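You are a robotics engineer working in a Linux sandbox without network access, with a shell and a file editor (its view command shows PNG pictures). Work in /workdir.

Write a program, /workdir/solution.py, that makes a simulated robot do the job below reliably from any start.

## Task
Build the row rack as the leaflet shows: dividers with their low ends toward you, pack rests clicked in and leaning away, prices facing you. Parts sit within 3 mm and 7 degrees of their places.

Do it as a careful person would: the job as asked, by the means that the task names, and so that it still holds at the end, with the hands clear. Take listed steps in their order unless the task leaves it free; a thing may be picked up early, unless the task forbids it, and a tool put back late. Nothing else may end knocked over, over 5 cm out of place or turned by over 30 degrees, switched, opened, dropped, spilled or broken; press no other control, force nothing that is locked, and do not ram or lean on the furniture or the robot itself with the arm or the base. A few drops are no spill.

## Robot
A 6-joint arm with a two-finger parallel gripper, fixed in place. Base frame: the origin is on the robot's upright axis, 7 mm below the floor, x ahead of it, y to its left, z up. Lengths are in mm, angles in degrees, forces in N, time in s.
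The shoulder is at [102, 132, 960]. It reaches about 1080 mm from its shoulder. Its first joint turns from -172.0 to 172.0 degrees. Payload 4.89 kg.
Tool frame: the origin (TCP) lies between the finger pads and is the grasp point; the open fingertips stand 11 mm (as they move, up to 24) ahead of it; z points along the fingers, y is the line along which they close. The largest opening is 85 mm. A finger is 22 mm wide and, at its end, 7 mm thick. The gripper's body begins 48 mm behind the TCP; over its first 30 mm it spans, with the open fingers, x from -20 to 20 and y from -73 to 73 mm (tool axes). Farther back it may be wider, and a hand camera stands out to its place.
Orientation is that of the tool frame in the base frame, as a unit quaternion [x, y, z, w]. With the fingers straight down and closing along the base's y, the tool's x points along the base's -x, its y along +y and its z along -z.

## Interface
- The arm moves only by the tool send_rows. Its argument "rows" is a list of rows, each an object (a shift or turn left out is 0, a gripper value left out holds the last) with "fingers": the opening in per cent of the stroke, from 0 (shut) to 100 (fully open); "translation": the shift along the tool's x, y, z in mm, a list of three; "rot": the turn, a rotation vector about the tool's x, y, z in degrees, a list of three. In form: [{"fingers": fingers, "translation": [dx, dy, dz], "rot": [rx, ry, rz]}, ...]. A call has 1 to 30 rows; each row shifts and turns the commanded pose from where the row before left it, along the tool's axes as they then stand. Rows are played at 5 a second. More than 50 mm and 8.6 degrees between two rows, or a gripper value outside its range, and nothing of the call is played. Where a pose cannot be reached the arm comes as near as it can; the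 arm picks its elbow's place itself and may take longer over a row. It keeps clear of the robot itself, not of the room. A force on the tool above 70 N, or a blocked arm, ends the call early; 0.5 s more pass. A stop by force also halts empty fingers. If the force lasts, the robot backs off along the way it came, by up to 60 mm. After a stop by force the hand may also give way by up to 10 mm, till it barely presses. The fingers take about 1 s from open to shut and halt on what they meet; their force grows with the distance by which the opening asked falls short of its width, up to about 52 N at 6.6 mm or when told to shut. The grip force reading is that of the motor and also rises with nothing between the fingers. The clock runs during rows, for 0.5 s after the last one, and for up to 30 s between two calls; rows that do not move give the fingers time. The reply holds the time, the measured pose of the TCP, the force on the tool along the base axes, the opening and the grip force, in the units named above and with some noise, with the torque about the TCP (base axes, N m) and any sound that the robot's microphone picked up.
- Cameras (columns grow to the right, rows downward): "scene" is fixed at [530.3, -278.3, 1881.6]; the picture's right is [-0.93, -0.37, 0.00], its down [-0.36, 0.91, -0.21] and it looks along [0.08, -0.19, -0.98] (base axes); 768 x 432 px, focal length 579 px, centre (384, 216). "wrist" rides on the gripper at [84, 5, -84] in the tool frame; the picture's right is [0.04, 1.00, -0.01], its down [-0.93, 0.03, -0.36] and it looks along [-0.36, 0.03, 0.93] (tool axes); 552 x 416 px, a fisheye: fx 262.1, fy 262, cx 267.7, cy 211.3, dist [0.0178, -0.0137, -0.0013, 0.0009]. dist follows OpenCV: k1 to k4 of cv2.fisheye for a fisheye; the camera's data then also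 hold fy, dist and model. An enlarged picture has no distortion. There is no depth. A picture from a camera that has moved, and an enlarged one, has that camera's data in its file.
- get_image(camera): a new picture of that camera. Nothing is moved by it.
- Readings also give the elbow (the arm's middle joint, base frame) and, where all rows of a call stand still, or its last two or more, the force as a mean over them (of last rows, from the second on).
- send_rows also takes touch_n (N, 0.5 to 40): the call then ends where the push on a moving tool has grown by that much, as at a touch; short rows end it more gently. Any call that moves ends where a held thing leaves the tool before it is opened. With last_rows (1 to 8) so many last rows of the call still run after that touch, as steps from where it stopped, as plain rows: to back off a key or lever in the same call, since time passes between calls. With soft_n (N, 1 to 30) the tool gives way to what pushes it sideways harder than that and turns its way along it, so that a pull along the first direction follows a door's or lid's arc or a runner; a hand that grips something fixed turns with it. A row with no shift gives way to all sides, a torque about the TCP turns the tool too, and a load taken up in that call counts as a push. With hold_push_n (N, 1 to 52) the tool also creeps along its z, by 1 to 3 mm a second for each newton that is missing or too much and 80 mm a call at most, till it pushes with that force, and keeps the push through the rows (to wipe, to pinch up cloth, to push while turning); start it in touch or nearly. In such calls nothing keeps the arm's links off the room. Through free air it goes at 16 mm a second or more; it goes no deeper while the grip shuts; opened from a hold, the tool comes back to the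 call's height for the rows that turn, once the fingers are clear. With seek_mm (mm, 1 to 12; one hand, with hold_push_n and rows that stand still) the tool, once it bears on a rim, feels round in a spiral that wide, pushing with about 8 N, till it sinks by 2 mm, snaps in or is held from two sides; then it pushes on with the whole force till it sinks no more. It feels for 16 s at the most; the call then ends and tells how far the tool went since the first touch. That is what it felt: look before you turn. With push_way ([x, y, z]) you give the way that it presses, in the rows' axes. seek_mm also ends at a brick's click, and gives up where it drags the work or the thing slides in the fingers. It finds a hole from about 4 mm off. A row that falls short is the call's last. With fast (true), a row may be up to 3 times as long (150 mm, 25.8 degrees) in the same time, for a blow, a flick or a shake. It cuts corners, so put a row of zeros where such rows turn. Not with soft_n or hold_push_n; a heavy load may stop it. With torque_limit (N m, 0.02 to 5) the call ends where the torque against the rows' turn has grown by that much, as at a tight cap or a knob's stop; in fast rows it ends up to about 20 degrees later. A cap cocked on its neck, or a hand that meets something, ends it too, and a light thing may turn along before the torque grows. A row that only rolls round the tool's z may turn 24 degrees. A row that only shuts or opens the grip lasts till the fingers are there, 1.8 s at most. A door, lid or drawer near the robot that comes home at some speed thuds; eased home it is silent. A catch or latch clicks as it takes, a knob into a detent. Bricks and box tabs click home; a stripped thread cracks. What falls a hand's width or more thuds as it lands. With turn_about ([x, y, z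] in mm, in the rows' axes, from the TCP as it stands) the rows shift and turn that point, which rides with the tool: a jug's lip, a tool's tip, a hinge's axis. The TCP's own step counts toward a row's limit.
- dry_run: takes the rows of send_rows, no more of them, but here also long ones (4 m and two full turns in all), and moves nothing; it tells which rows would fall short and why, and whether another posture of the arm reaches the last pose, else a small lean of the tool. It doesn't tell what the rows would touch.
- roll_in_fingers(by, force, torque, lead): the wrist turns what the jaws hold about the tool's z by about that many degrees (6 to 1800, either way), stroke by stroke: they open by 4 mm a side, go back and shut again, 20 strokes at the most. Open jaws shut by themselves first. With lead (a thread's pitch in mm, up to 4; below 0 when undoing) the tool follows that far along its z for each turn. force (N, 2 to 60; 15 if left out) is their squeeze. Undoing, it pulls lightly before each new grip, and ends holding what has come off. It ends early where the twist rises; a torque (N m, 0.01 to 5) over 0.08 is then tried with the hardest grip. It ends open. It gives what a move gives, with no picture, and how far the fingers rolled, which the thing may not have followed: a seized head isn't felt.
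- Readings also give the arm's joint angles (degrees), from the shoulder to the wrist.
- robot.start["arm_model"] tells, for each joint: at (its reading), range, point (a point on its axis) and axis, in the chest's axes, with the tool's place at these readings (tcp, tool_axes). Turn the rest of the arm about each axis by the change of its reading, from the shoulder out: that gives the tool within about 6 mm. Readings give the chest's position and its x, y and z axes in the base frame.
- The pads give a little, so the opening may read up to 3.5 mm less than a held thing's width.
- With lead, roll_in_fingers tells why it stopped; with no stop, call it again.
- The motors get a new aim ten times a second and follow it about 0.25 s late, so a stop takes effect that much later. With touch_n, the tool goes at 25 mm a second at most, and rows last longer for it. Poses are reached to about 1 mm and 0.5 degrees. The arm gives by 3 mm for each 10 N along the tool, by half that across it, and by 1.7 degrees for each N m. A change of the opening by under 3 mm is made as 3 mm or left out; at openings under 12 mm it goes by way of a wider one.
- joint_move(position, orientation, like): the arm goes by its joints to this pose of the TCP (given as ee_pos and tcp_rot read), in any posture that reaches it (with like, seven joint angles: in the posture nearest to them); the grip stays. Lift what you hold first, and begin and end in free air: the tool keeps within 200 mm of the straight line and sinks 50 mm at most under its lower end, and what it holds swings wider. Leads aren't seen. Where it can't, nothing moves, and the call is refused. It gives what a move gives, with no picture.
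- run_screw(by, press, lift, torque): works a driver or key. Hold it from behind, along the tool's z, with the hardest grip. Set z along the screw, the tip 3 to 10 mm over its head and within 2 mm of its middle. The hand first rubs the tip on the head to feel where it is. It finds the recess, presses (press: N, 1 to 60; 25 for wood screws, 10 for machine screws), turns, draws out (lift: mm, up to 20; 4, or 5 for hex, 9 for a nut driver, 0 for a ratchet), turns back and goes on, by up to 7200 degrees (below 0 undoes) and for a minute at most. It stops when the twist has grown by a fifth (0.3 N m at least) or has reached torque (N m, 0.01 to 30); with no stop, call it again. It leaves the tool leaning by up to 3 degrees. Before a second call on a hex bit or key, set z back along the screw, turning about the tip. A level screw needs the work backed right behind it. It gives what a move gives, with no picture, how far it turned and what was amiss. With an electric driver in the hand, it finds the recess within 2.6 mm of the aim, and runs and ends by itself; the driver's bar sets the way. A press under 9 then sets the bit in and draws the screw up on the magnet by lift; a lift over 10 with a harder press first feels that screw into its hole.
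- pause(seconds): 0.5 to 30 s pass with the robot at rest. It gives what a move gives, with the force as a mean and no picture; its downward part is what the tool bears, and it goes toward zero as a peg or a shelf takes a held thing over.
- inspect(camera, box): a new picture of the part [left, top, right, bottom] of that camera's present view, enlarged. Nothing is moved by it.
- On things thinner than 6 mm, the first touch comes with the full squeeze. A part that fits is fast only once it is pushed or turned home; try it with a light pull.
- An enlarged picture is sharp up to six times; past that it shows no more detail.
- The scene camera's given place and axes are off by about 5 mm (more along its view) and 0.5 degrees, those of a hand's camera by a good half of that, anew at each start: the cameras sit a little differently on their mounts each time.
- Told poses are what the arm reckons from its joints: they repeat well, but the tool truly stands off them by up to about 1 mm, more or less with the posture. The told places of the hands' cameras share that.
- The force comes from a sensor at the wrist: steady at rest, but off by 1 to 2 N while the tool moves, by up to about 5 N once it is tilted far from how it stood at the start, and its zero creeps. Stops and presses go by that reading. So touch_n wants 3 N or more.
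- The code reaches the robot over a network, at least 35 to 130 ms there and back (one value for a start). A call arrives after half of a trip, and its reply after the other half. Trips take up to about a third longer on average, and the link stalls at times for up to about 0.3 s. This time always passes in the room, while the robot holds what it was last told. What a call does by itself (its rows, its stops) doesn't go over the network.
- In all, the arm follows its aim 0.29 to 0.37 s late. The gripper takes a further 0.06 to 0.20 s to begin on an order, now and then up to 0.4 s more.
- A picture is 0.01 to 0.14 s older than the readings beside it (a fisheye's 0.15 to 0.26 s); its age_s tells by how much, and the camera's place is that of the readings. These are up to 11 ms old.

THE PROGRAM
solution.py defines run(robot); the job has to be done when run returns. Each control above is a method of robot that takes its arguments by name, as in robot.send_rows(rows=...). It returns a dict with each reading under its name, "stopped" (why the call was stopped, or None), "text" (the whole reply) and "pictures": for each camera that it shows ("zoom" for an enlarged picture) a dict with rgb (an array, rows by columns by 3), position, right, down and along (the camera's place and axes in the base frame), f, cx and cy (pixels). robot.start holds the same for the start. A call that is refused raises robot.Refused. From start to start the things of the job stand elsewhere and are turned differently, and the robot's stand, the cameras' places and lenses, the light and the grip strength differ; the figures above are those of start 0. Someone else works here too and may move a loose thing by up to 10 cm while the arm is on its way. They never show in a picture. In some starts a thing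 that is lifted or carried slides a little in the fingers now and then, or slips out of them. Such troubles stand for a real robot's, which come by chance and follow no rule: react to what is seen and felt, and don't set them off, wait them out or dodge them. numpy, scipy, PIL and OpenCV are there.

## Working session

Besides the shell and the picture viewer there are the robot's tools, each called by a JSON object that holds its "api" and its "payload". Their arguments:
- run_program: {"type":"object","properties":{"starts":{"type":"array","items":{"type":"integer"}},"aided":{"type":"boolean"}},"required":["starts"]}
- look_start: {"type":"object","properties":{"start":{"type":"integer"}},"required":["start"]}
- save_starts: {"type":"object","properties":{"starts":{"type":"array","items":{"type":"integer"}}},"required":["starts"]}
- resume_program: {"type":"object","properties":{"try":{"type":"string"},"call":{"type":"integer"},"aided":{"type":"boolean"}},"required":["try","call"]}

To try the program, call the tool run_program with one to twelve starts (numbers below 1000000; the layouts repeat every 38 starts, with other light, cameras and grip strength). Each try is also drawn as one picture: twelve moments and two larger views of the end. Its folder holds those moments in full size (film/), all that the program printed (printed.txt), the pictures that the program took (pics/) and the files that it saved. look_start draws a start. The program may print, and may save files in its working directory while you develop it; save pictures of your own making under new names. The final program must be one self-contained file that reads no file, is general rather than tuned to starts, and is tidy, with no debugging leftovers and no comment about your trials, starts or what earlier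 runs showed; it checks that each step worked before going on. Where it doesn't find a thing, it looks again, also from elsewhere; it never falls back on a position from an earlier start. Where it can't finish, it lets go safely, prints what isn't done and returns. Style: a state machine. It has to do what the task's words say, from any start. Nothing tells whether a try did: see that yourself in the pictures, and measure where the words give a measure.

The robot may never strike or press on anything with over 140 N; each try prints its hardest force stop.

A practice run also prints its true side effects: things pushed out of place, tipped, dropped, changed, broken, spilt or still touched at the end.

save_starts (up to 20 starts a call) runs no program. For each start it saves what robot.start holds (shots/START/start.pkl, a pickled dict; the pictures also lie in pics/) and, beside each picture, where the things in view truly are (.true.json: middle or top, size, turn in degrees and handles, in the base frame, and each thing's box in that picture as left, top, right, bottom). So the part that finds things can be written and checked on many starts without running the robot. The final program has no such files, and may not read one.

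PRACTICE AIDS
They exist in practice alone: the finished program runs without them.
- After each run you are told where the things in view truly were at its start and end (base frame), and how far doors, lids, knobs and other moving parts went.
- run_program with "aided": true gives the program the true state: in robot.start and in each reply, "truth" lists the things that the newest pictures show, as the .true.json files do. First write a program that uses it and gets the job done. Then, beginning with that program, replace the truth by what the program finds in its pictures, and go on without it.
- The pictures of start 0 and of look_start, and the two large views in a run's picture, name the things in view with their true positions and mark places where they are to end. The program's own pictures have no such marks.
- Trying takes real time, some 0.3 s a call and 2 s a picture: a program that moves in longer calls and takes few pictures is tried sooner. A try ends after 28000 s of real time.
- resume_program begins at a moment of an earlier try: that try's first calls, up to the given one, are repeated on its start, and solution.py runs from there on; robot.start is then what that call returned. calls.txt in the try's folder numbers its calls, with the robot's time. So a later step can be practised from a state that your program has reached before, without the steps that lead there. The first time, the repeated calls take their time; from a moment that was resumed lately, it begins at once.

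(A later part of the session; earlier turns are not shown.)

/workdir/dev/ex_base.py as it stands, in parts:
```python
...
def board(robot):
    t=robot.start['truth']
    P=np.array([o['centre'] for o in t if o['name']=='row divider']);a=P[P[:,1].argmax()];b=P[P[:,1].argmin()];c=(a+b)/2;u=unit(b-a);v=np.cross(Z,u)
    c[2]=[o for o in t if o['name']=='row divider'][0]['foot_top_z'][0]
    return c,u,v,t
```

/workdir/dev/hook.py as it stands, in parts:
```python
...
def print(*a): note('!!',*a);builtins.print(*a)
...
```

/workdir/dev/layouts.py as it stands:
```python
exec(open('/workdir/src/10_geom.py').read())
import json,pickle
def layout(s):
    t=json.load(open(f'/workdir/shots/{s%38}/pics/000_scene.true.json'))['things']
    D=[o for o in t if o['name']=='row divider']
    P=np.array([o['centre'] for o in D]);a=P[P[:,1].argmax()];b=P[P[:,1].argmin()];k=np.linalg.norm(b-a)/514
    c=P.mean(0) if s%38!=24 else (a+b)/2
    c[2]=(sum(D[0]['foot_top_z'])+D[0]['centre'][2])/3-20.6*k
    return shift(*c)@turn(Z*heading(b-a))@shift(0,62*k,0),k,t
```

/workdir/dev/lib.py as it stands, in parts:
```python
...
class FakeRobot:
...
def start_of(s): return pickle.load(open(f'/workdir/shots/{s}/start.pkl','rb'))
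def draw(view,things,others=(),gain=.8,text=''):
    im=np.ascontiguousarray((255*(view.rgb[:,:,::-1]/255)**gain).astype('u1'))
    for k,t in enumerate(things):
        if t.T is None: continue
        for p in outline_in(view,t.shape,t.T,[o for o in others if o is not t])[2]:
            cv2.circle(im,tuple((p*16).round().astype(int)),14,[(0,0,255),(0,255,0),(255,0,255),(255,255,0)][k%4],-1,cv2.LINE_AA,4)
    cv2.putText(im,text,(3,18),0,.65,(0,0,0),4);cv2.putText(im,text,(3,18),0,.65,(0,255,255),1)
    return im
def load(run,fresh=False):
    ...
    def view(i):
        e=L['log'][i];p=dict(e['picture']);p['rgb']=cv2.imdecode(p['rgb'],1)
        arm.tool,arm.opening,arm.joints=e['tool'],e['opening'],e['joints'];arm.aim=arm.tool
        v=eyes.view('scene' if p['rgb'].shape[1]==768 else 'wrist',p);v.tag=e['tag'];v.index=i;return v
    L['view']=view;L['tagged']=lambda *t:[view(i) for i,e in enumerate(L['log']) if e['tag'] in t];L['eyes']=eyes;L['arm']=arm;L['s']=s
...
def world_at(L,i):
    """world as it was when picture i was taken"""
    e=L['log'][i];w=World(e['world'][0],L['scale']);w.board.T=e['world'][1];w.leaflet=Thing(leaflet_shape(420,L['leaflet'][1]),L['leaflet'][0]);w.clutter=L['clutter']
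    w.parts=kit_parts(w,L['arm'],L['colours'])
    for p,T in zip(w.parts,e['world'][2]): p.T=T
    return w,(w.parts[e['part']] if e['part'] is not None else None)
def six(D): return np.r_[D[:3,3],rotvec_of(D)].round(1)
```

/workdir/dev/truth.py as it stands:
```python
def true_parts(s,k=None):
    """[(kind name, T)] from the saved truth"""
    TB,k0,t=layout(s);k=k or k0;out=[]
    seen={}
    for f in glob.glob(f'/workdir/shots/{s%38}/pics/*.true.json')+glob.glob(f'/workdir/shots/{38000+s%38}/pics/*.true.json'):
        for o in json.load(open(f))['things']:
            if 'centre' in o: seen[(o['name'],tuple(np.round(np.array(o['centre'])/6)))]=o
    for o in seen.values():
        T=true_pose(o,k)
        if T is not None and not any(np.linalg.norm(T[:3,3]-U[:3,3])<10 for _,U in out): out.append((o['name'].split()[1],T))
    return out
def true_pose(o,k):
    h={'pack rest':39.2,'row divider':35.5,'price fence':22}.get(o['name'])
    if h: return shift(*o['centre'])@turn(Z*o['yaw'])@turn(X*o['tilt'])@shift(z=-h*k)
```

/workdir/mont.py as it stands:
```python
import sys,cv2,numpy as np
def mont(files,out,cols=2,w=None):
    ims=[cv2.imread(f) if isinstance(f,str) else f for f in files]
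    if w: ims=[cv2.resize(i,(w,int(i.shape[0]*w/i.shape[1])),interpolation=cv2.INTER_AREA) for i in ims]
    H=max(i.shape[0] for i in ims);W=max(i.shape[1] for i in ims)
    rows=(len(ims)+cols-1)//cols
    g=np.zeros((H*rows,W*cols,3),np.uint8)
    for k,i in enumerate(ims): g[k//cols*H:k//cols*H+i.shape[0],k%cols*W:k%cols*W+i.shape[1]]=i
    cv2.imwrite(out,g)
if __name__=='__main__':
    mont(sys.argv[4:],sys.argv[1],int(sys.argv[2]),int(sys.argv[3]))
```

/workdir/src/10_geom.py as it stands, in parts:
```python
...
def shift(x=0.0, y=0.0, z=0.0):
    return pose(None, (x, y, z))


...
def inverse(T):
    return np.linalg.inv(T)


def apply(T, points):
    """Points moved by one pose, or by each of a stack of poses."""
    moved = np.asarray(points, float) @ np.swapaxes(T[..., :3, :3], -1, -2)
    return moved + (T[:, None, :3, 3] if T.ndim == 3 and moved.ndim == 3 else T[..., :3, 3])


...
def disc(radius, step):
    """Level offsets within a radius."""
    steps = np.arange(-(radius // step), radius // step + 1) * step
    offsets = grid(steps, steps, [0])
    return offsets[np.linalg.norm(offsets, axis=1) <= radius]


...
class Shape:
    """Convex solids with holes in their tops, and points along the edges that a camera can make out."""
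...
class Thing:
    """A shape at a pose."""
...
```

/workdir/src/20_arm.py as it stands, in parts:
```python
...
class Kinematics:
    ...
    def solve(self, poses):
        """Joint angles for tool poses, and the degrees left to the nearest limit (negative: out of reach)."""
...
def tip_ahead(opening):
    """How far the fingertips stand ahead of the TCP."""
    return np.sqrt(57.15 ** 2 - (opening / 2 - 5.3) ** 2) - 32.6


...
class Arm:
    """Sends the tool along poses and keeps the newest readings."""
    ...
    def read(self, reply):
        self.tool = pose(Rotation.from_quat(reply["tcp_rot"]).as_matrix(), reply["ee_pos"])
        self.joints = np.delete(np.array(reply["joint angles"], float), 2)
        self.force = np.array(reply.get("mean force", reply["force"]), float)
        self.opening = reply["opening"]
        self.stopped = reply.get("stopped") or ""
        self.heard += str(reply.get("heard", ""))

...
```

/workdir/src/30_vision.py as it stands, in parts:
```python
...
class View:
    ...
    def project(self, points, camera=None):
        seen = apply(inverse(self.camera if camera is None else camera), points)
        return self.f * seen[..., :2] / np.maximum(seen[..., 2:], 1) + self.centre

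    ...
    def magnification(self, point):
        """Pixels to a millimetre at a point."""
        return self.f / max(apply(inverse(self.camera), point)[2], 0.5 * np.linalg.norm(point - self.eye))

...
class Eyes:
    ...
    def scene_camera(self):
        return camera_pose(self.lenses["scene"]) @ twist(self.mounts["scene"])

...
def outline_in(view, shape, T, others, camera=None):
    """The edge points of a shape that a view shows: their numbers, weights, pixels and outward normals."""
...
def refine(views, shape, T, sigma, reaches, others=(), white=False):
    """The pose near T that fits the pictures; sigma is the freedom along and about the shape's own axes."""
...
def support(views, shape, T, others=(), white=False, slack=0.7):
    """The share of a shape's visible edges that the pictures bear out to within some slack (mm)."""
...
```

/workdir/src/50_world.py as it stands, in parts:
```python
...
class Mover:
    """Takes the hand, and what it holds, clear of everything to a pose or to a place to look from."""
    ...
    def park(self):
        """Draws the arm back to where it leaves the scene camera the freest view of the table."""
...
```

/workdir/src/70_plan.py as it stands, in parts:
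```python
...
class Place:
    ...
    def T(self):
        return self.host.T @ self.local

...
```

```bash
cd /workdir && cat > /tmp/b.py <<'E'
exec(open('/workdir/dev/lib.py').read())
for s in range(38):
    if s==24: continue
    arm=Arm(FakeRobot(start_of(s)));q,sp=arm.kinematics.solve(arm.tool[None])
    if np.abs(q[0]-arm.joints).max()>1 or sp[0]<5 or s in(0,13): print(s,arm.joints,q[0].round(),sp.round(),arm.tool[:3,3])
L=load('028_start38013');arm=L['arm'];print(arm.joints,arm.tool[:3,3],arm.kinematics.solve(arm.tool[None]),L['start']['chest position'],L['start']['chest axes'])
m=Mover(arm,L['eyes'])
def f(P,*a,**k):
    q,sp=arm.kinematics.solve(np.array(P));print(np.c_[q,sp,np.array(P)[:,:3,3]].round())
arm.follow=f;m.park()
E
python /tmp/b.py
```

```text
0 [-17.5  -0.7  99.2  98.4  90.  -17.5] [-18.  -1.  99.  98.  90. -18.] [58.] [ 560.1  -17.5 1085.2]
5 [-97.7  -1.3 115.5 114.2  90.  -97.7] [-98.  -1. 116. 114.  90. -98.] [4.] [ 133.1 -461.9  982.6]
10 [-106.1   14.2   91.3  105.6   89.9 -106. ] [-106.   14.   91.  106.   90. -106.] [-4.] [  28.3 -596.4 1024.9]
13 [-64.2  -4.4 115.4 111.   90.  -64.1] [-64.  -4. 115. 111.  90. -64.] [38.] [ 369.5 -331.8 1001.6]
34 [-106.7   -9.8  108.7   98.9   90.  -106.7] [-107.  -10.  109.   99.   90. -107.] [-5.] [  69.3 -435.9 1076.7]
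36 [-105.     3.1  105.6  108.7   90.  -105. ] [-105.    3.  106.  109.   90. -105.] [-3.] [  61.  -512.  1016.5]
[-28.4   1.2  96.7  97.9  90.  -28.4] [ 560.8 -119.  1088.7] (array([[-28.51,   1.18,  96.75,  97.87,  89.9 , -28.39]]), array([60.25])) [0.1, -0.0, 960.0] [[1.0, -0.0004, 0.0], [0.0004, 1.0, 0.0], [0.0, 0.0, 1.0]]
[[ -25.   -0.   98.   98.   90.  -28.   59.  558.  -81. 1091.]
 [ -21.   -2.   99.   97.   90.  -28.   58.  551.  -44. 1093.]
 [ -17.   -3.  100.   97.   90.  -27.   57.  543.   -8. 1095.]
 [ -13.   -5.  102.   97.   90.  -27.   55.  531.   27. 1096.]
 [  -9.   -7.  103.   96.   90.  -27.   54.  518.   60. 1098.]
 [  -6.   -8.  104.   96.   90.  -27.   53.  502.   91. 1099.]
 [  -2.  -10.  105.   96.   90.  -26.   52.  484.  121. 1099.]
 [   2.  -11.  106.   95.   90.  -26.   49.  464.  148. 1099.]
 [   6.  -13.  108.   95.   90.  -26.   46.  442.  174. 1099.]
 [  10.  -14.  109.   94.   90.  -25.   42.  419.  197. 1099.]
 [  13.  -16.  110.   94.   90.  -25.   39.  394.  218. 1098.]
 [  17.  -17.  111.   94.   90.  -25.   35.  369.  236. 1098.]
 [  21.  -19.  112.   93.   90.  -24.   31.  343.  252. 1096.]
 [  25.  -20.  113.   93.   90.  -24.   28.  316.  266. 1095.]
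 [  29.  -22.  115.   93.   90.  -24.   24.  288.  277. 1093.]
 [  32.  -23.  116.   92.   90.  -24.   21.  260.  286. 1091.]
 [  36.  -25.  117.   92.   90.  -23.   17.  233.  293. 1089.]]
```

```bash
cd /workdir && grep -v "CHOOSE\|JUDGE\|LOCATE" runs/028_start38009/trace.txt | awk '/did not go in/{n++} {a[NR]=$0} /fell short/{e=NR} /did not go in/&&n==1{s=NR} END{for(i=s-16;i<=e+12;i++)print a[i]}' | cut -c1-150 | sed 's/stopped in row/stop/;s/the force on the tool c.*//'
```

```text
 457.0      #317 13 {'touch_n': 6} [ 0.  -0.   0.7] F [-0.5  0.2 -0.4] o 47.1  
 458.4      #318 1  [ 0.  -0.   0.9] F [-0.5  0.1 -0.3] o 35.1  
 460.2      #319 4 {'touch_n': 15} [-0.2 -0.2 18.7] F [-0.3 -0.  -0.3] o 35.1  
 460.2   took [ 0.   0.   0.9  0.  -0.1  0. ]
 460.2 PUT 2 real 532
 468.1   host True [84] [0.97 0.34 0.68] [ 0.2 -0.7 -0.  -0.   0.  -0.1]
 468.1   load 0.89 [85] in tool [-0.2 -0.5 -1.6  0.3 -3.  -0.2]
 472.6   load 0.77 [86, 87] in tool [ 0.6 -0.5  1.   0.2 -0.7 -0.1]
 478.8      #331 3  [-1.  -0.6 33.2] F [-0.2  0.  -0.3] o 35.7  
 480.5      #332 5 {'touch_n': 8} [-0.9 -0.3 14.6] F [-0.6 -0.2 -0.3] o 35.7  
 482.0      #333 11 {'touch_n': 6} [-0.5 -0.7 10.6] F [-0.5 -0.3 -0.5] o 35.7 stop 5: 
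 482.9      #334 1 {'touch_n': 8} [-0.4 -0.5 14.4] F [ 0.1  0.2 -1. ] o 35.7  
 485.0      #335 11 {'touch_n': 6} [-0.2 -0.4  3.4] F [-0.3  0.4 -0.2] o 35.7 stop 8: 
 491.3      #336 5 {'hold_push_n': 9, 'seek_mm': 3} [ 0.2 -2.8  3.8] F [-0.7  0.7  7.1] o 35.7 stop 5: it sank and bears again, 
 491.3   lower False [ 0.2 -1.4  3.7  1.2 -0.  -0.1]
 493.4      #337 7  [ 0.3 -2.5 43.7] F [-0.5 -0.1 -1. ] o 35.7  
 493.4 !! PUT: the pack rest did not go in
 493.4 RETHINK 2 real 567
 497.4   load 0.85 [88, 89] in tool [-2.3  0.1  3.2 -0.1 -3.5 -0.3]
 497.4 PUT 2 real 572
 501.9   host True [90] [0.97 0.34 0.02] [ 0.  -0.4  0.  -0.  -0.  -0.2]
 501.9   load 0.94 [91] in tool [-0.8 -0.1  0.9  0.1  0.1 -0.1]
 503.4      #346 3  [-0.4 -0.1 32.4] F [-0.6 -0.   0.1] o 35.1  
 505.1      #347 5 {'touch_n': 8} [-0.4  0.4 15.1] F [-0.3  0.2 -0.9] o 35.1  
 507.2      #348 11 {'touch_n': 6} [-0.2  0.2  4.5] F [-0.8  0.   0.7] o 35.1 stop 8: 
 517.5      #349 5 {'hold_push_n': 9, 'seek_mm': 3} [-0.3 -3.3  4.2] F [-1.1  0.3  6.9] o 35.1 stop 5: it sank and bears again, 
 517.5   lower False [ 0.1 -1.4  4.   1.5 -0.4 -0.8]
 519.4      #350 6  [-0.3 -3.4 44.5] F [-0.7  0.  -0.8] o 35.1  
 519.4 !! PUT: the pack rest did not go in
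 519.4 RETHINK 2 real 598
 523.9   load 0.75 [92, 93] in tool [1.3 0.  0.5 0.1 2.5 0.2]
 523.9 PUT 2 real 604
 528.7   host True [94] [0.97 0.35 0.03] [ 0.4 -0.7 -0.  -0.  -0.  -0.2]
 528.7   load 0.87 [95] in tool [-2.  -0.1 -0.1 -0.  -2.6 -0.1]
 530.3      #359 3  [ 0.1  0.3 32.5] F [-0.5 -0.1 -0.6] o 35.1  
 531.9      #360 5 {'touch_n': 8} [ 0.1  0.3 13.9] F [-0.5 -0.5 -0.2] o 35.1  
 534.1      #361 11 {'touch_n': 6} [-0.  -0.   3.7] F [-0.2  0.5  0.2] o 35.1 stop 8: 
 540.4      #362 5 {'hold_push_n': 9, 'seek_mm': 3} [ 1.  -3.3  4. ] F [-1.2  0.9  7.1] o 35.1 stop 5: it sank and bears again, 
 540.4   lower False [ 0.4 -1.6  3.9  1.4  0.5  0.3]
 542.4      #363 7  [ 1.  -3.7 43.8] F [-0.5 -0.3 -0.9] o 35.1  
 542.4 !! PUT: the pack rest did not go in
 542.4 RETHINK 2 real 625
 546.9   load 0.75 [96, 97] in tool [-0.4  0.1  3.4  0.1 -0.3  0.1]
 546.9 PUT 2 real 631
 551.8   host True [98] [0.97 0.33 0.02] [ 0.  -0.7 -0.  -0.   0.  -0.2]
 551.8   load 0.93 [99] in tool [-1.5 -0.   1.1 -0.  -1.6 -0.1]
 553.4      #372 3  [ 0.2  0.2 32.1] F [-0.9  0.1 -0.1] o 35.1  
 555.1      #373 5 {'touch_n': 8} [ 0.3  0.4 14. ] F [-0.4 -0.6 -0.4] o 35.1  
 557.2      #374 11 {'touch_n': 6} [ 0.2 -0.2  3.5] F [-0.7 -0.2  0.3] o 35.1 stop 8: 
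 574.4      #375 5 {'hold_push_n': 9, 'seek_mm': 3} [-2.8 -0.4  3.5] F [-1.2  0.1  7.4] o 35.1  
 574.4   lower False [-0.3  0.9  3.5  1.  -1.8  0.8]
 576.3      #376 6  [-4.7 -0.7 38.7] F [-0.7  0.2 -1.1] o 35.1  
 576.3 !! PUT: the pack rest did not go in
 576.3 RETHINK 2 real 665
 581.0   load 0.77 [100, 101] in tool [ 0.2 -0.1 -0.1 -0.1 -0.6 -0. ]
 581.0 PUT 2 real 672
 584.7   host True [102] [0.88 0.23 0.13] [-0.1 -0.7 -0.   0.   0.   0. ]
 584.7   load 0.90 [103] in tool [-1.6  0.1  1.4 -0.  -0.3 -0.1]
 586.4      #385 3  [-0.2 -0.1 32.6] F [-0.  -0.2  0.1] o 35.1  
 588.0      #386 5 {'touch_n': 8} [-0.1  0.2 14.4] F [-0.7 -0.5 -0.1] o 35.1  
 589.5      #387 11 {'touch_n': 6} [ 0.1 -0.1 10.6] F [-0.1 -0.2 -0.3] o 35.1 stop 5: 
 590.4      #388 1 {'touch_n': 8} [ 0.1 -0.6 14.7] F [-0.4 -0.2 -1.1] o 35.1  
 592.5      #389 11 {'touch_n': 6} [ 0.3 -0.9  2.4] F [-0.7  0.8 -0.3] o 35.1 stop 8: 
 592.5   lower True [ 0.5 -0.8  2.3  0.1 -0.2 -0.2]
 593.7      #390 1  [ 0.2 -1.   2.4] F [-0.5  0.3 -0.5] o 47.1  
 595.8      #391 7  [-0.1 -1.  42.3] F [-0.4  0.2 -0.2] o 47.1  
 603.1   match 0.94 [104, 105, 106] [ 242.8 -157.9  -15.1   -0.1   -0.4   -0.6] vs guess [ 0.5  0.6 -2.2 -0.2 -0.2 -0.4]
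 603.1   off place [ 1.  -0.2  0.2 -0.1 -0.4 -0.6]
 603.1 TAKE 2 real 694
 603.1   plan grip 658 w 35 cost 7 tilt 40 -> home [105.  19. -10.] tilt 40 0.8s
 608.0   still True 107 0.96
 611.1      #404 12 {'touch_n': 6} [ 0.4 -0.2 -0.6] F [0.9 0.5 0.6] o 47.1  
 612.4      #405 1  [ 0.2 -0.3 -0.5] F [0.7 0.2 0.7] o 35.7  
 614.2      #406 4 {'touch_n': 15} [ 0.1 -0.2 17. ] F [ 0.9 -0.  -0.2] o 35.7  
 614.2   took [-0.6  0.  -0.2  0.   0.   0. ]
 614.2 PUT 2 real 702
 618.1   host True [108] [0.97 0.98 0.27] [ 0.4  0.8  0.  -0.   0.   0.1]
 618.1   load 0.94 [109] in tool [-1.1  0.3  0.6 -0.3 -1.   0.3]
 619.7      #411 3  [-0.3  0.1 31.8] F [0.7 0.2 0.3] o 35.7  
 621.4      #412 5 {'touch_n': 8} [-0.4  0.2 14.1] F [ 1.3 -0.1  0.5] o 35.7  
 623.7      #413 11 {'touch_n': 6} [-0.2  0.   1.6] F [ 0.5 -0.3  0.6] o 35.7 stop 9: 
 623.7   lower True [-0.1 -0.1  1.6 -0.1 -0.1 -0. ]
 625.4      #414 5 {'hold_push_n': 20} [-0.2 -0.2  0.9] F [-0.5  1.8 15.3] o 35.7  
 627.1      #415 5 {'hold_push_n': 30} [-0.5 -0.1 -0.5] F [ 0.3  3.1 26.4] o 35.7  snap
 628.4      #416 3  [-0.5 -0.3 -0.6] F [ 8.  -7.9 12.3] o 35.7  
 629.6      #417 3  [-0.5 -0.3 -0.6] F [ 5.2 -3.4  8.2] o 35.7  
 630.9      #418 3  [-0.6 -0.2 -0.5] F [ 3.2 -3.7  3.8] o 35.7  
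 632.1      #419 3  [-0.5 -0.1 -0.5] F [ 1.8 -1.2  3.3] o 35.7  
 632.1   click True
 633.4      #420 3  [-0.5 -0.1 -0.5] F [ 2.1 -2.1  0.8] o 35.7  
 634.7      #421 3  [-0.5 -0.1 -0.4] F [ 2.1 -2.2  0.5] o 35.7  
 635.9      #422 3  [-0.5  0.  -0.3] F [0.4 0.4 0.2] o 35.7  
 637.2      #423 1  [-0.6  0.1 -0.2] F [0.4 0.5 0.1] o 48.3  
 639.2      #424 7  [-0.5  0.6 39.2] F [ 0.8  0.3 -0.4] o 48.3  
 647.0   match 0.88 [110, 111, 112] [106.9  17.8 -10.3   0.3  -0.2   0.3] vs guess [ 0.4 -0.2  0.  -0.  -0.1  0.6]
 647.0   host True [110, 112, 111] [0.94 0.94 0.52] [-0.1  0.2 -0.1  0.  -0.  -0.1]
 647.0   off place [-0.1  0.3 -0.2  0.4 -0.1  0.8]
 658.2   match 0.97 [113, 114, 115] [-265.   -61.6  -13.9   -0.6    0.1  -90.1] vs guess [-1.   0.8  0.2  0.6 -0.1  0.3]
 658.2 TAKE 3 real 745
 658.2   plan grip 46 w 4 cost 0 tilt 8 -> home [-52.   3. -10.] tilt 8 0.4s
 662.4   still True 116 0.95
 665.7      #446 13 {'touch_n': 6} [ 0.5 -0.3  0.2] F [-0.3 -0.4 -0. ] o 16.5  
 666.9      #447 1  [ 0.4 -0.3  0.2] F [-0.2 -0.3  0.1] o 3.9  
 668.7      #448 4 {'touch_n': 15} [ 0.1 -0.5 18.2] F [ 0.1  0.1 -0.2] o 3.9  
 668.7   took [-0.3  0.   0.2  0.  -0.3  0. ]
 668.7 PUT 3 real 753
 668.7 !! PUT: there is no clear way for the arm
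 668.7 RETHINK 3 real 754
 674.9   load 0.89 [117, 118] in tool [-2.6 -0.4 -0.8 -0.  -0.4 -0.3]
 674.9 PUT 3 real 761
 686.7   host True [119] [0.92 0.92 0.66] [-0.3 -0.3 -0.   0.   0.   0.1]
 688.1      #457 3  [-0.1  0.2 32.3] F [-0.7  1.  -0.4] o 3.9  
 689.8      #458 5 {'touch_n': 8} [-0.5  0.3 14.6] F [-0.9  0.2  0. ] o 3.9  
 691.4      #459 11 {'touch_n': 6} [-0.2  0.3 10.4] F [0.4 0.3 0.5] o 3.9 stop 5: 
 692.6      #460 2 {'touch_n': 8} [ 0.1 -1.3 13.8] F [-0.2  0.2 -0.9] o 3.9  
 694.2      #461 11 {'touch_n': 6} [ 0.1 -1.1 10.7] F [-0.7  0.3  0.1] o 3.9 stop 5: 
 695.2      #462 2 {'touch_n': 8} [-0.7  1.  14.4] F [-0.3  0.6 -0.9] o 3.9  
 697.0      #463 11 {'touch_n': 6} [-0.4  1.5  6. ] F [ 0.2 -0.2  1.1] o 3.9 stop 6: 
 714.3      #464 5 {'hold_push_n': 9, 'seek_mm': 3} [ 0.9 -5.4  2.2] F [-0.9  1.1  7.2] o 4.5  
 714.3 !! PUT: the arm fell short of its aim
 714.3 RETHINK 3 real 811
 720.4   load 0.89 [120, 121] in tool [ 1.4  0.2  5.9  0.  -5.3  0.5]
 720.4 PUT 3 real 820
 726.7   host True [122] [0.96 0.96 0.37] [ 1.9 -2.5  0.   0.   0.  -0.7]
 728.1      #472 3  [ 0.8 -0.1 31.9] F [-0.4  0.4 -0.4] o 3.9  
 729.8      #473 5 {'touch_n': 8} [ 0.9 -0.1 13.9] F [-0.1 -0.1 -0.3] o 3.9  
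 731.2      #474 11 {'touch_n': 6} [ 0.4  0.1 11.2] F [0.2 0.3 0.3] o 3.9 stop 4: 
 732.0      #475 1 {'touch_n': 8} [-0.2 -1.  14.2] F [ 0.1  0.4 -1. ] o 3.9  
 733.5      #476 11 {'touch_n': 6} [ 0.1 -1.  11. ] F [-0.7  0.   0.8] o 3.9 stop 5: 
 734.4      #477 1 {'touch_n': 8} [ 0.6  1.1 14. ] F [-0.2  0.1 -0.6] o 3.9  
 735.9      #478 11 {'touch_n': 6} [ 0.4  1.3 11.3] F [-1.   0.   0.5] o 3.9 stop 5: 
 736.8      #479 1 {'touch_n': 8} [ 0.1 -0.8 13.9] F [ 0.2  0.3 -0.7] o 3.9  
```

```bash
cd /workdir && cat > /tmp/b.py <<'E'
exec(open('/workdir/dev/lib.py').read())
ims=[]
L=load('028_start38009')
for i in (86,88,117,118,120,121):
    v=L['view'](i);w,p=world_at(L,i);e=L['log'][i];h=v.in_front[0];v.in_front=[];v.spheres=np.zeros((0,3))
    pads=Thing(Shape(h.shape.solids[:2],spacing=2),h.T);ld=Thing(p.shape,e['tool']@e['load'])
    im=draw(v,[ld,pads],[ld,pads],.6,str(i));c=v.project(ld.middle).astype(int);r=200
    im=cv2.copyMakeBorder(im,r,r,r,r,0)[c[1]:c[1]+2*r,c[0]:c[0]+2*r];ims.append(cv2.resize(im,(520,520)));print(i,six(inverse(w.board.T)@e['tool']),v.magnification(ld.middle))
print(L['mounts'],apply(inverse(w.board.T),L['eyes'].scene_camera[:3,3]))
mont(ims,'/tmp/m.png',3)
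E
python /tmp/b.py
```

```text
86 [  71.1 -226.6   81.9  115.5  -66.6  -31.3] 2.527681428712317
88 [  73.8 -232.3   80.8  107.3  -82.4  -38.6] 2.5554687429257767
117 [ 206.9 -215.1   82.1    0.1  163.   -76.2] 2.5062834890574592
118 [ 206.9 -215.1   82.1    0.1  163.   -76.2] 3.775296100138698
120 [ 211.6 -210.4   78.1  130.1    1.4    0.9] 2.5244016581988435
121 [ 211.6 -210.4   78.1  130.1    1.4    0.9] 3.7976422524188127
{'wrist': array([ 0.81, -2.  ,  2.16, -0.07,  0.3 , -0.16]), 'scene': array([ 4.05,  2.64,  5.98, -0.21,  0.89, -0.38])} [  32.02 -471.66 1422.  ]
```

View /tmp/m.png

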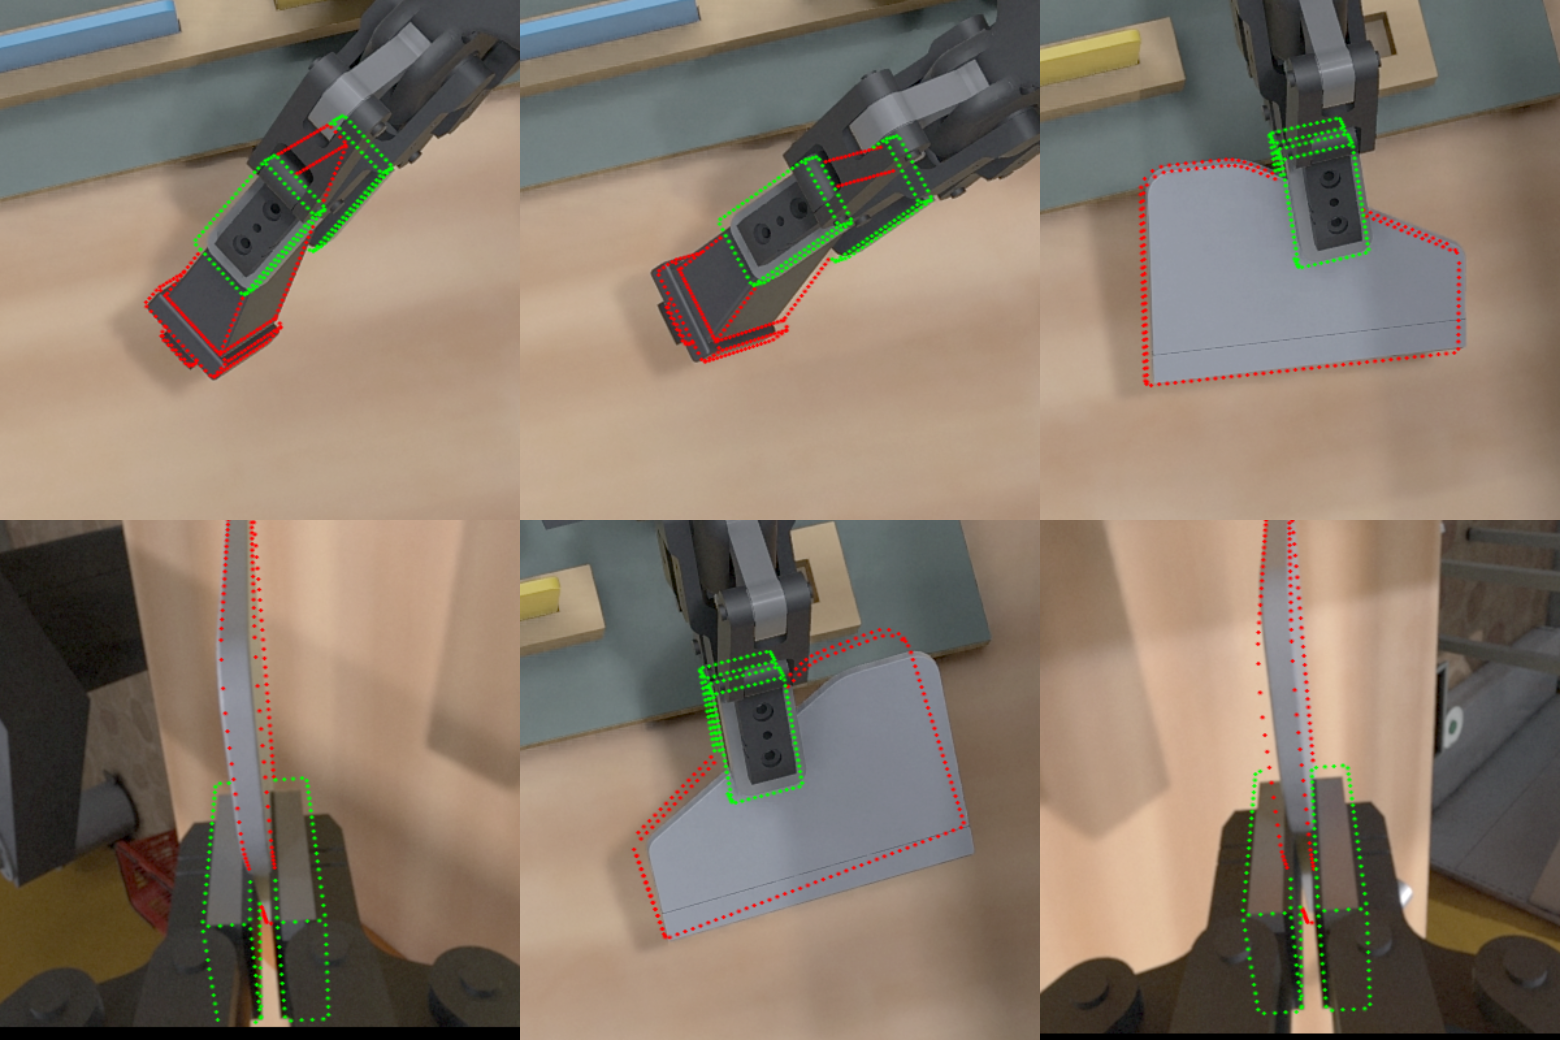

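```bash
cd /workdir && cat > /tmp/b.py <<'E'
exec(open('/workdir/dev/lib.py').read())
def fingers_shape(opening, backs=True):
    pad = [(x, y, back) for y in (0, 6.75) for x, back in ((9.25, 0.8), (10.75, 9.55), (10.75, 37.3))]
    backing = [(6.5, 6.75, 5), (6.5, 9, 5), (6.5, 6.75, 29), (6.5, 12, 29)]
    return Shape([[(across * x, side * (opening / 2 + y), tip_ahead(opening) - back) for across in (-1, 1) for x, y, back in solid]
                  for solid in (pad, backing)[:1 + backs] for side in (-1, 1)], spacing=1.5)
ims=[];S=[]
for d in sorted(glob.glob('runs/02[68]*/log.pkl')):
  L=load(d[5:-8])
  for i,e in enumerate(L['log']):
    if e['load'] is None or e['picture']['cx']<300: continue
    v=L['view'](i);h=v.in_front[0];v.in_front=[];v.spheres=np.zeros((0,3));F=fingers_shape(e['opening'])
    w,p=world_at(L,i);ld=Thing(p.shape,e['tool']@e['load'])
    fits=[refine([v],F,h.T@shift(*o[[0,2,1]]),(3,.01,3,.01,.01,.01),(2,1.5,1,.7),[ld]) for o in disc(3,2)];sc=[support([v],F,T,[ld],slack=.4) for T in fits];T=fits[np.argmax(sc)]
    print(d[9:-8],i,p.kind.name[0],'%.2f'%max(sc),six(inverse(h.T)@T)[[0,2]],((v.project(T[:3,3])-v.project(h.T[:3,3]))/v.magnification(T[:3,3])).round(1))
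    c=v.project(apply(T,[0,0,5])).astype(int);r=65;im=cv2.resize((255*(v.rgb[c[1]-r:c[1]+r,c[0]-r:c[0]+r,::-1]/255)**.6).astype('u1'),None,fx=3,fy=3,interpolation=cv2.INTER_CUBIC)
    for q in outline_in(v,F,T,[ld])[2]: cv2.circle(im,tuple(((q-c+r+.5)*3-.5).round().astype(int)),1,(0,255,0),-1)
    ims.append(im)
mont(ims[::len(ims)//8][:8],'/tmp/m.png',4)
E
python /tmp/b.py
```

```text
start38000 39 p 0.41 [-0.1 -0.1] [-0.   0.1]
start38000 44 p 0.48 [-1.7  2. ] [ 0.1 -0.1]
start38000 45 p 0.40 [-1.4  1.6] [ 0.1 -0.1]
start38000 50 p 0.47 [-1.5  1.9] [ 0.1 -0.2]
start38000 51 p 0.46 [-1.4  1.9] [ 0.1 -0.3]
start38000 59 p 0.46 [-1.9  2. ] [0.1 0. ]
start38000 64 p 0.38 [-1.3  1.3] [0.1 0.1]
start38000 65 p 0.39 [-1.3  1.3] [0.1 0.1]
start38000 70 p 0.36 [-1.1  1.5] [ 0.1 -0.3]
start38000 71 p 0.37 [-1.1  1.5] [ 0.1 -0.3]
start38000 79 p 0.37 [-0.9  0.3] [-0.   0.4]
start38000 84 p 0.42 [-0.1  0.1] [0. 0.]
start38000 85 p 0.44 [-0.   0.1] [ 0.  -0.1]
start38000 90 p 0.41 [-1.7  2. ] [ 0.1 -0.1]
start38000 91 p 0.41 [-1.6  1.9] [ 0.1 -0.1]
start38000 99 d 0.40 [-1.7  1.7] [0.1 0.1]
start38000 107 d 0.36 [-3.2  3.3] [0.2 0. ]
start38000 115 d 0.33 [-1.6  1.8] [ 0.1 -0.1]
start38000 123 d 0.30 [-1.5  1.2] [0.  0.2]
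start38000 131 f 0.37 [-1.9  1.3] [0.  0.6]
start38000 139 f 0.41 [-2.7  2.2] [0.1 0.5]
start38000 147 f 0.40 [-2.3  1.9] [0.1 0.4]
start38000 170 d 0.41 [-3.2  3. ] [0.1 0.3]
start38005 39 p 0.64 [-1.9  1.3] [0.1 0.6]
start38005 46 p 0.63 [-2.   2.8] [ 0.2 -0.4]
start38005 47 p 0.65 [-1.9  1.5] [0.1 0.4]
start38005 52 p 0.59 [-1.3  0.9] [0.1 0.4]
start38005 53 p 0.60 [-1.4  1.1] [0.1 0.3]
start38005 61 p 0.59 [-1.6  1.5] [0.1 0.2]
start38005 66 p 0.61 [-1.7  1.8] [0.1 0. ]
start38005 67 p 0.63 [-1.6  2.1] [ 0.2 -0.2]
start38005 72 p 0.61 [-1.7  1.1] [0.1 0.5]
start38005 73 p 0.62 [-1.8  1.8] [0.1 0.2]
start38005 81 p 0.69 [-1.6  1.7] [0.1 0. ]
start38005 86 p 0.55 [-2.4  2.2] [0.1 0.3]
start38005 87 p 0.59 [-2.5  3.1] [ 0.2 -0.2]
start38005 92 p 0.56 [-2.5  2.3] [0.2 0.3]
start38005 93 p 0.60 [-2.6  2.6] [0.2 0.2]
start38005 95 p 0.60 [-1.9  2.2] [ 0.2 -0.1]
start38005 103 d 0.49 [-4.   5.4] [ 0.4 -0.7]
start38005 127 d 0.42 [-1.3  0.9] [0.1 0.3]
start38005 151 f 0.46 [-3.2  3.6] [ 0.3 -0.1]
start38006 80 p 0.64 [-0.4  1.1] [ 0.9 -0.1]
start38006 118 d 0.35 [-3.4  3.7] [ 0.2 -0.1]
start38006 163 f 0.33 [-1.9  1.8] [0.1 0.2]
start38002 39 p 0.51 [-1.9  2.4] [ 0.  -0.2]
start38002 40 p 0.54 [-1.8  2.2] [ 0.  -0.1]
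start38002 45 p 0.54 [-2.4  2.4] [0.  0.2]
start38002 46 p 0.54 [-2.3  2.2] [0.  0.3]
start38002 49 p 0.51 [-2.3  2.5] [0. 0.]
start38002 50 p 0.52 [-2.4  3. ] [ 0.  -0.3]
start38002 58 p 0.55 [-2.1  1.9] [0.  0.3]
start38002 63 p 0.53 [-2.7  3.2] [ 0.  -0.2]
start38002 64 p 0.52 [-2.8  3.1] [ 0. -0.]
start38002 69 p 0.41 [-0.4  0.2] [0.  0.2]
start38002 70 p 0.41 [-0.3  0.1] [0.  0.2]
start38002 78 p 0.59 [-1.4  1.4] [0.  0.1]
start38002 83 p 0.50 [-2.6  2.8] [0.1 0. ]
start38002 84 p 0.52 [-2.5  3. ] [ 0.  -0.1]
start38002 125 p 0.50 [-2.8  4.3] [ 0.  -0.8]
start38002 130 p 0.51 [-1.9  1.9] [0.  0.1]
start38002 131 p 0.51 [-1.8  1.9] [0.  0.1]
start38002 139 d 0.42 [-4.9  5.5] [ 0.1 -0.1]
start38002 147 d 0.42 [-0.3 -0.2] [0.  0.4]
start38002 155 d 0.45 [-5.   5.2] [0.1 0.3]
start38002 163 d 0.44 [-4.5  5.6] [ 0.1 -0.4]
start38002 171 f 0.41 [-4.2  4.9] [ 0.1 -0.2]
start38002 179 f 0.49 [-4.2  5.1] [ 0.1 -0.3]
start38002 187 f 0.52 [-4.3  5.6] [ 0.1 -0.6]
start38009 86 p 0.49 [ 1.8 -1.1] [1.8 0.6]
start38009 88 p 0.55 [ 1.3 -1.4] [1.5 0.5]
start38009 92 p 0.51 [ 1.8 -1.1] [1.8 0.6]
start38009 96 p 0.50 [ 1.4 -0.8] [1.4 0.5]
start38009 100 p 0.48 [ 1.4 -1.1] [1.6 0.3]
start38009 118 d 0.37 [-0.8  0.2] [0.1 0.4]
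start38009 185 d 0.44 [1.2 0.4] [0.6 1.1]
start38012 40 p 0.50 [-2.2  4.7] [ 0.  -1.6]
start38014 72 p 0.48 [-3.8  3.6] [-0.2  0.2]
start38014 98 p 0.48 [-3.2  2.5] [-0.2  0.6]
start38015 41 p 0.44 [-3.1 -2. ] [-2.8 -2.3]
start38015 45 p 0.54 [-3.8 -3.2] [-4.6 -2.2]
start38015 47 p 0.33 [ 0.4 -2.3] [ 0.3 -2.3]
start38015 51 p 0.52 [-4.  -2.8] [-4.6 -1.7]
start38015 55 p 0.52 [-3.1  1.1] [-3.   1.3]
start38015 238 d 0.38 [-1.2  0.8] [-1.3  0.6]
start38015 241 d 0.47 [-1.3 -2.4] [-1.  -2.5]
start38015 244 d 0.48 [-1.3 -2.3] [-1.  -2.5]
start38015 247 d 0.47 [-1.5 -1.1] [-1.3 -1.2]
start38015 255 d 0.62 [ 3.5 -2.3] [-4.  -1.3]
start38021 110 p 0.56 [-0.4  0.6] [0.6 0.1]
```

View /tmp/m.png

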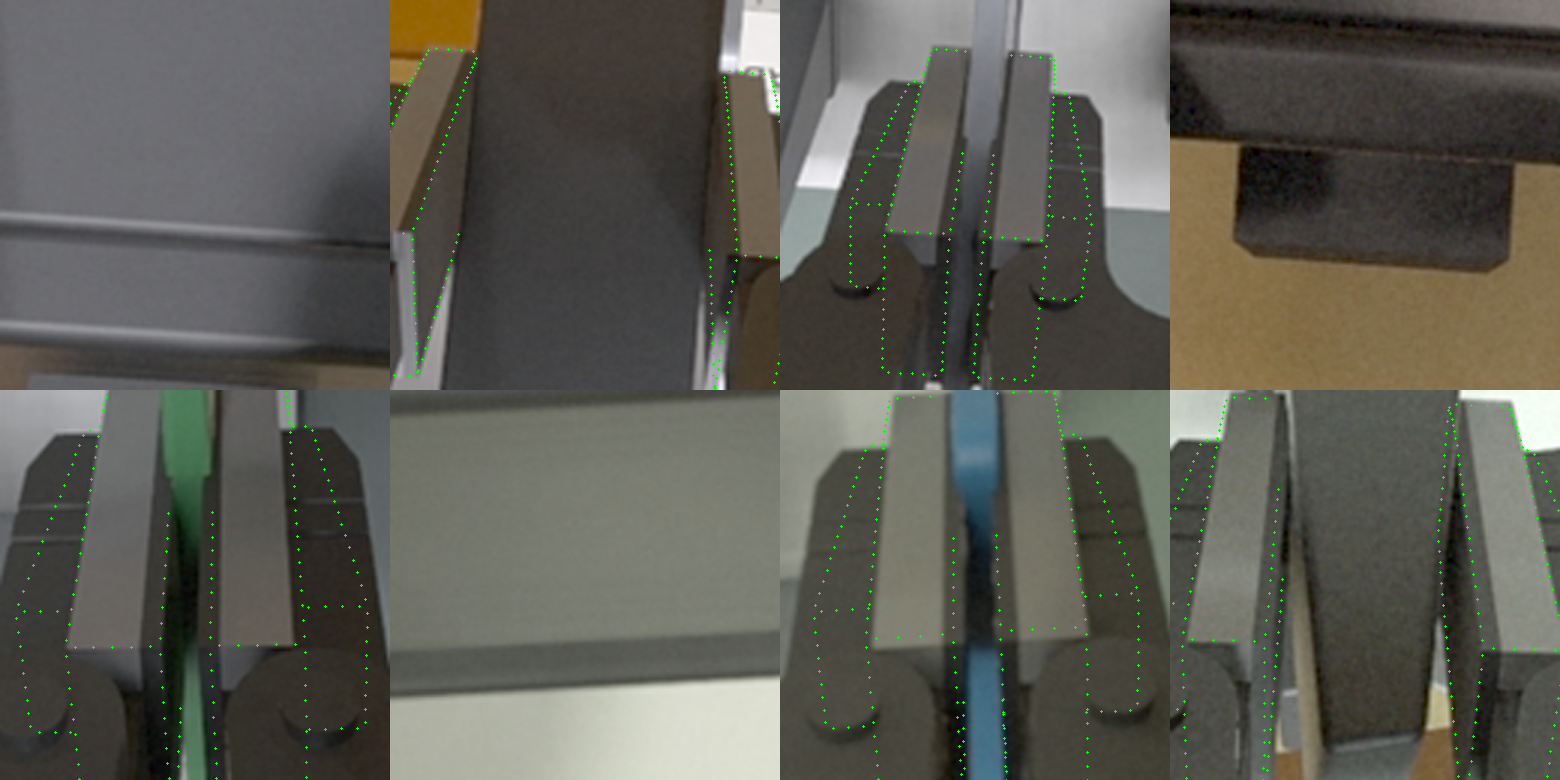

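```bash
cd /workdir && sed -i "s/'scene' if p\['rgb'\].shape\[1\]==768 else/'scene' if np.linalg.norm(p['position']-e['tool'][:3,3])>200 else/" dev/lib.py && sed -i "s/e\['picture'\]\['cx'\]<300/np.linalg.norm(e['picture']['position']-e['tool'][:3,3])<200/; s/(6.5, 9, 5), (6.5, 6.75, 29), (6.5, 12, 29)/(6.5, 11, 5), (6.5, 13.7, 9), (6.5, 6.75, 29), (6.5, 13.7, 29)/" /tmp/b.py && python /tmp/b.py | awk '{printf "%s%s",$0,(NR%2?"   |   ":"\n")}'
```

```text
start38003 123 p 0.56 [0.8 0.4] [0.2 0.9]   |   start38003 164 d 0.53 [-0.3 -0.7] [-0.5 -0.4]
start38005 40 p 0.56 [-0.1  1.6] [-1.3  0.6]   |   start38005 94 p 0.62 [0.6 1.6] [-1.2  1. ]
start38006 80 p 0.65 [-0.4  1.2] [ 1.  -0.1]   |   start38006 88 p 0.51 [-1.5  0.1] [ 0.  -1.5]
start38002 47 p 0.63 [-0.3  1.2] [-0.1  1.1]   |   start38009 67 p 0.48 [ 2.1 -2.8] [ 1.6 -2.9]
start38009 78 p 0.54 [-0.7 -1.7] [ 1.4 -0.8]   |   start38009 86 p 0.50 [ 1.7 -0.7] [1.6 0.8]
start38009 88 p 0.56 [ 1.3 -1.2] [1.4 0.5]   |   start38009 92 p 0.50 [1.7 2.4] [-0.2  2.8]
start38009 96 p 0.50 [ 1.3 -0.5] [1.2 0.6]   |   start38009 100 p 0.49 [ 1.4 -1. ] [1.5 0.3]
start38009 117 d 0.43 [-1.9 -2.4] [ 1.5 -2.5]   |   start38009 120 d 0.49 [ 2.1 -2.4] [ 1.7 -2.6]
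start38009 123 d 0.51 [2.  3.1] [2.4 2.3]   |   start38009 182 d 0.47 [2.2 2.9] [2.5 2.1]
start38009 185 d 0.48 [1.3 0.3] [0.7 1.1]   |   start38014 52 p 0.62 [-0.4 -0.2] [-0.4 -0. ]
start38014 100 p 0.58 [-0.2  1.2] [-0.5  1. ]   |   start38015 41 p 0.42 [-3.1 -1.9] [-2.8 -2.2]
start38015 45 p 0.61 [-3.8 -3.3] [-4.6 -2.2]   |   start38015 47 p 0.35 [ 0.5 -2.3] [ 0.3 -2.3]
start38015 51 p 0.29 [ 1.2 -2.5] [ 0.4 -2.7]   |   start38015 55 p 0.49 [-3.1  1.1] [-3.   1.4]
start38015 238 d 0.41 [-2.3 -2.1] [-2.  -2.3]   |   start38015 241 d 0.45 [-1.3 -2.4] [-1.  -2.5]
start38015 244 d 0.47 [-2.3  1.3] [-2.4  1. ]   |   start38015 247 d 0.49 [-1.7 -1.1] [-1.6 -1.2]
start38015 255 d 0.67 [ 3.5 -2.3] [-4.  -1.3]   |   start38021 110 p 0.61 [-0.4  2.7] [2.1 1.5]
```

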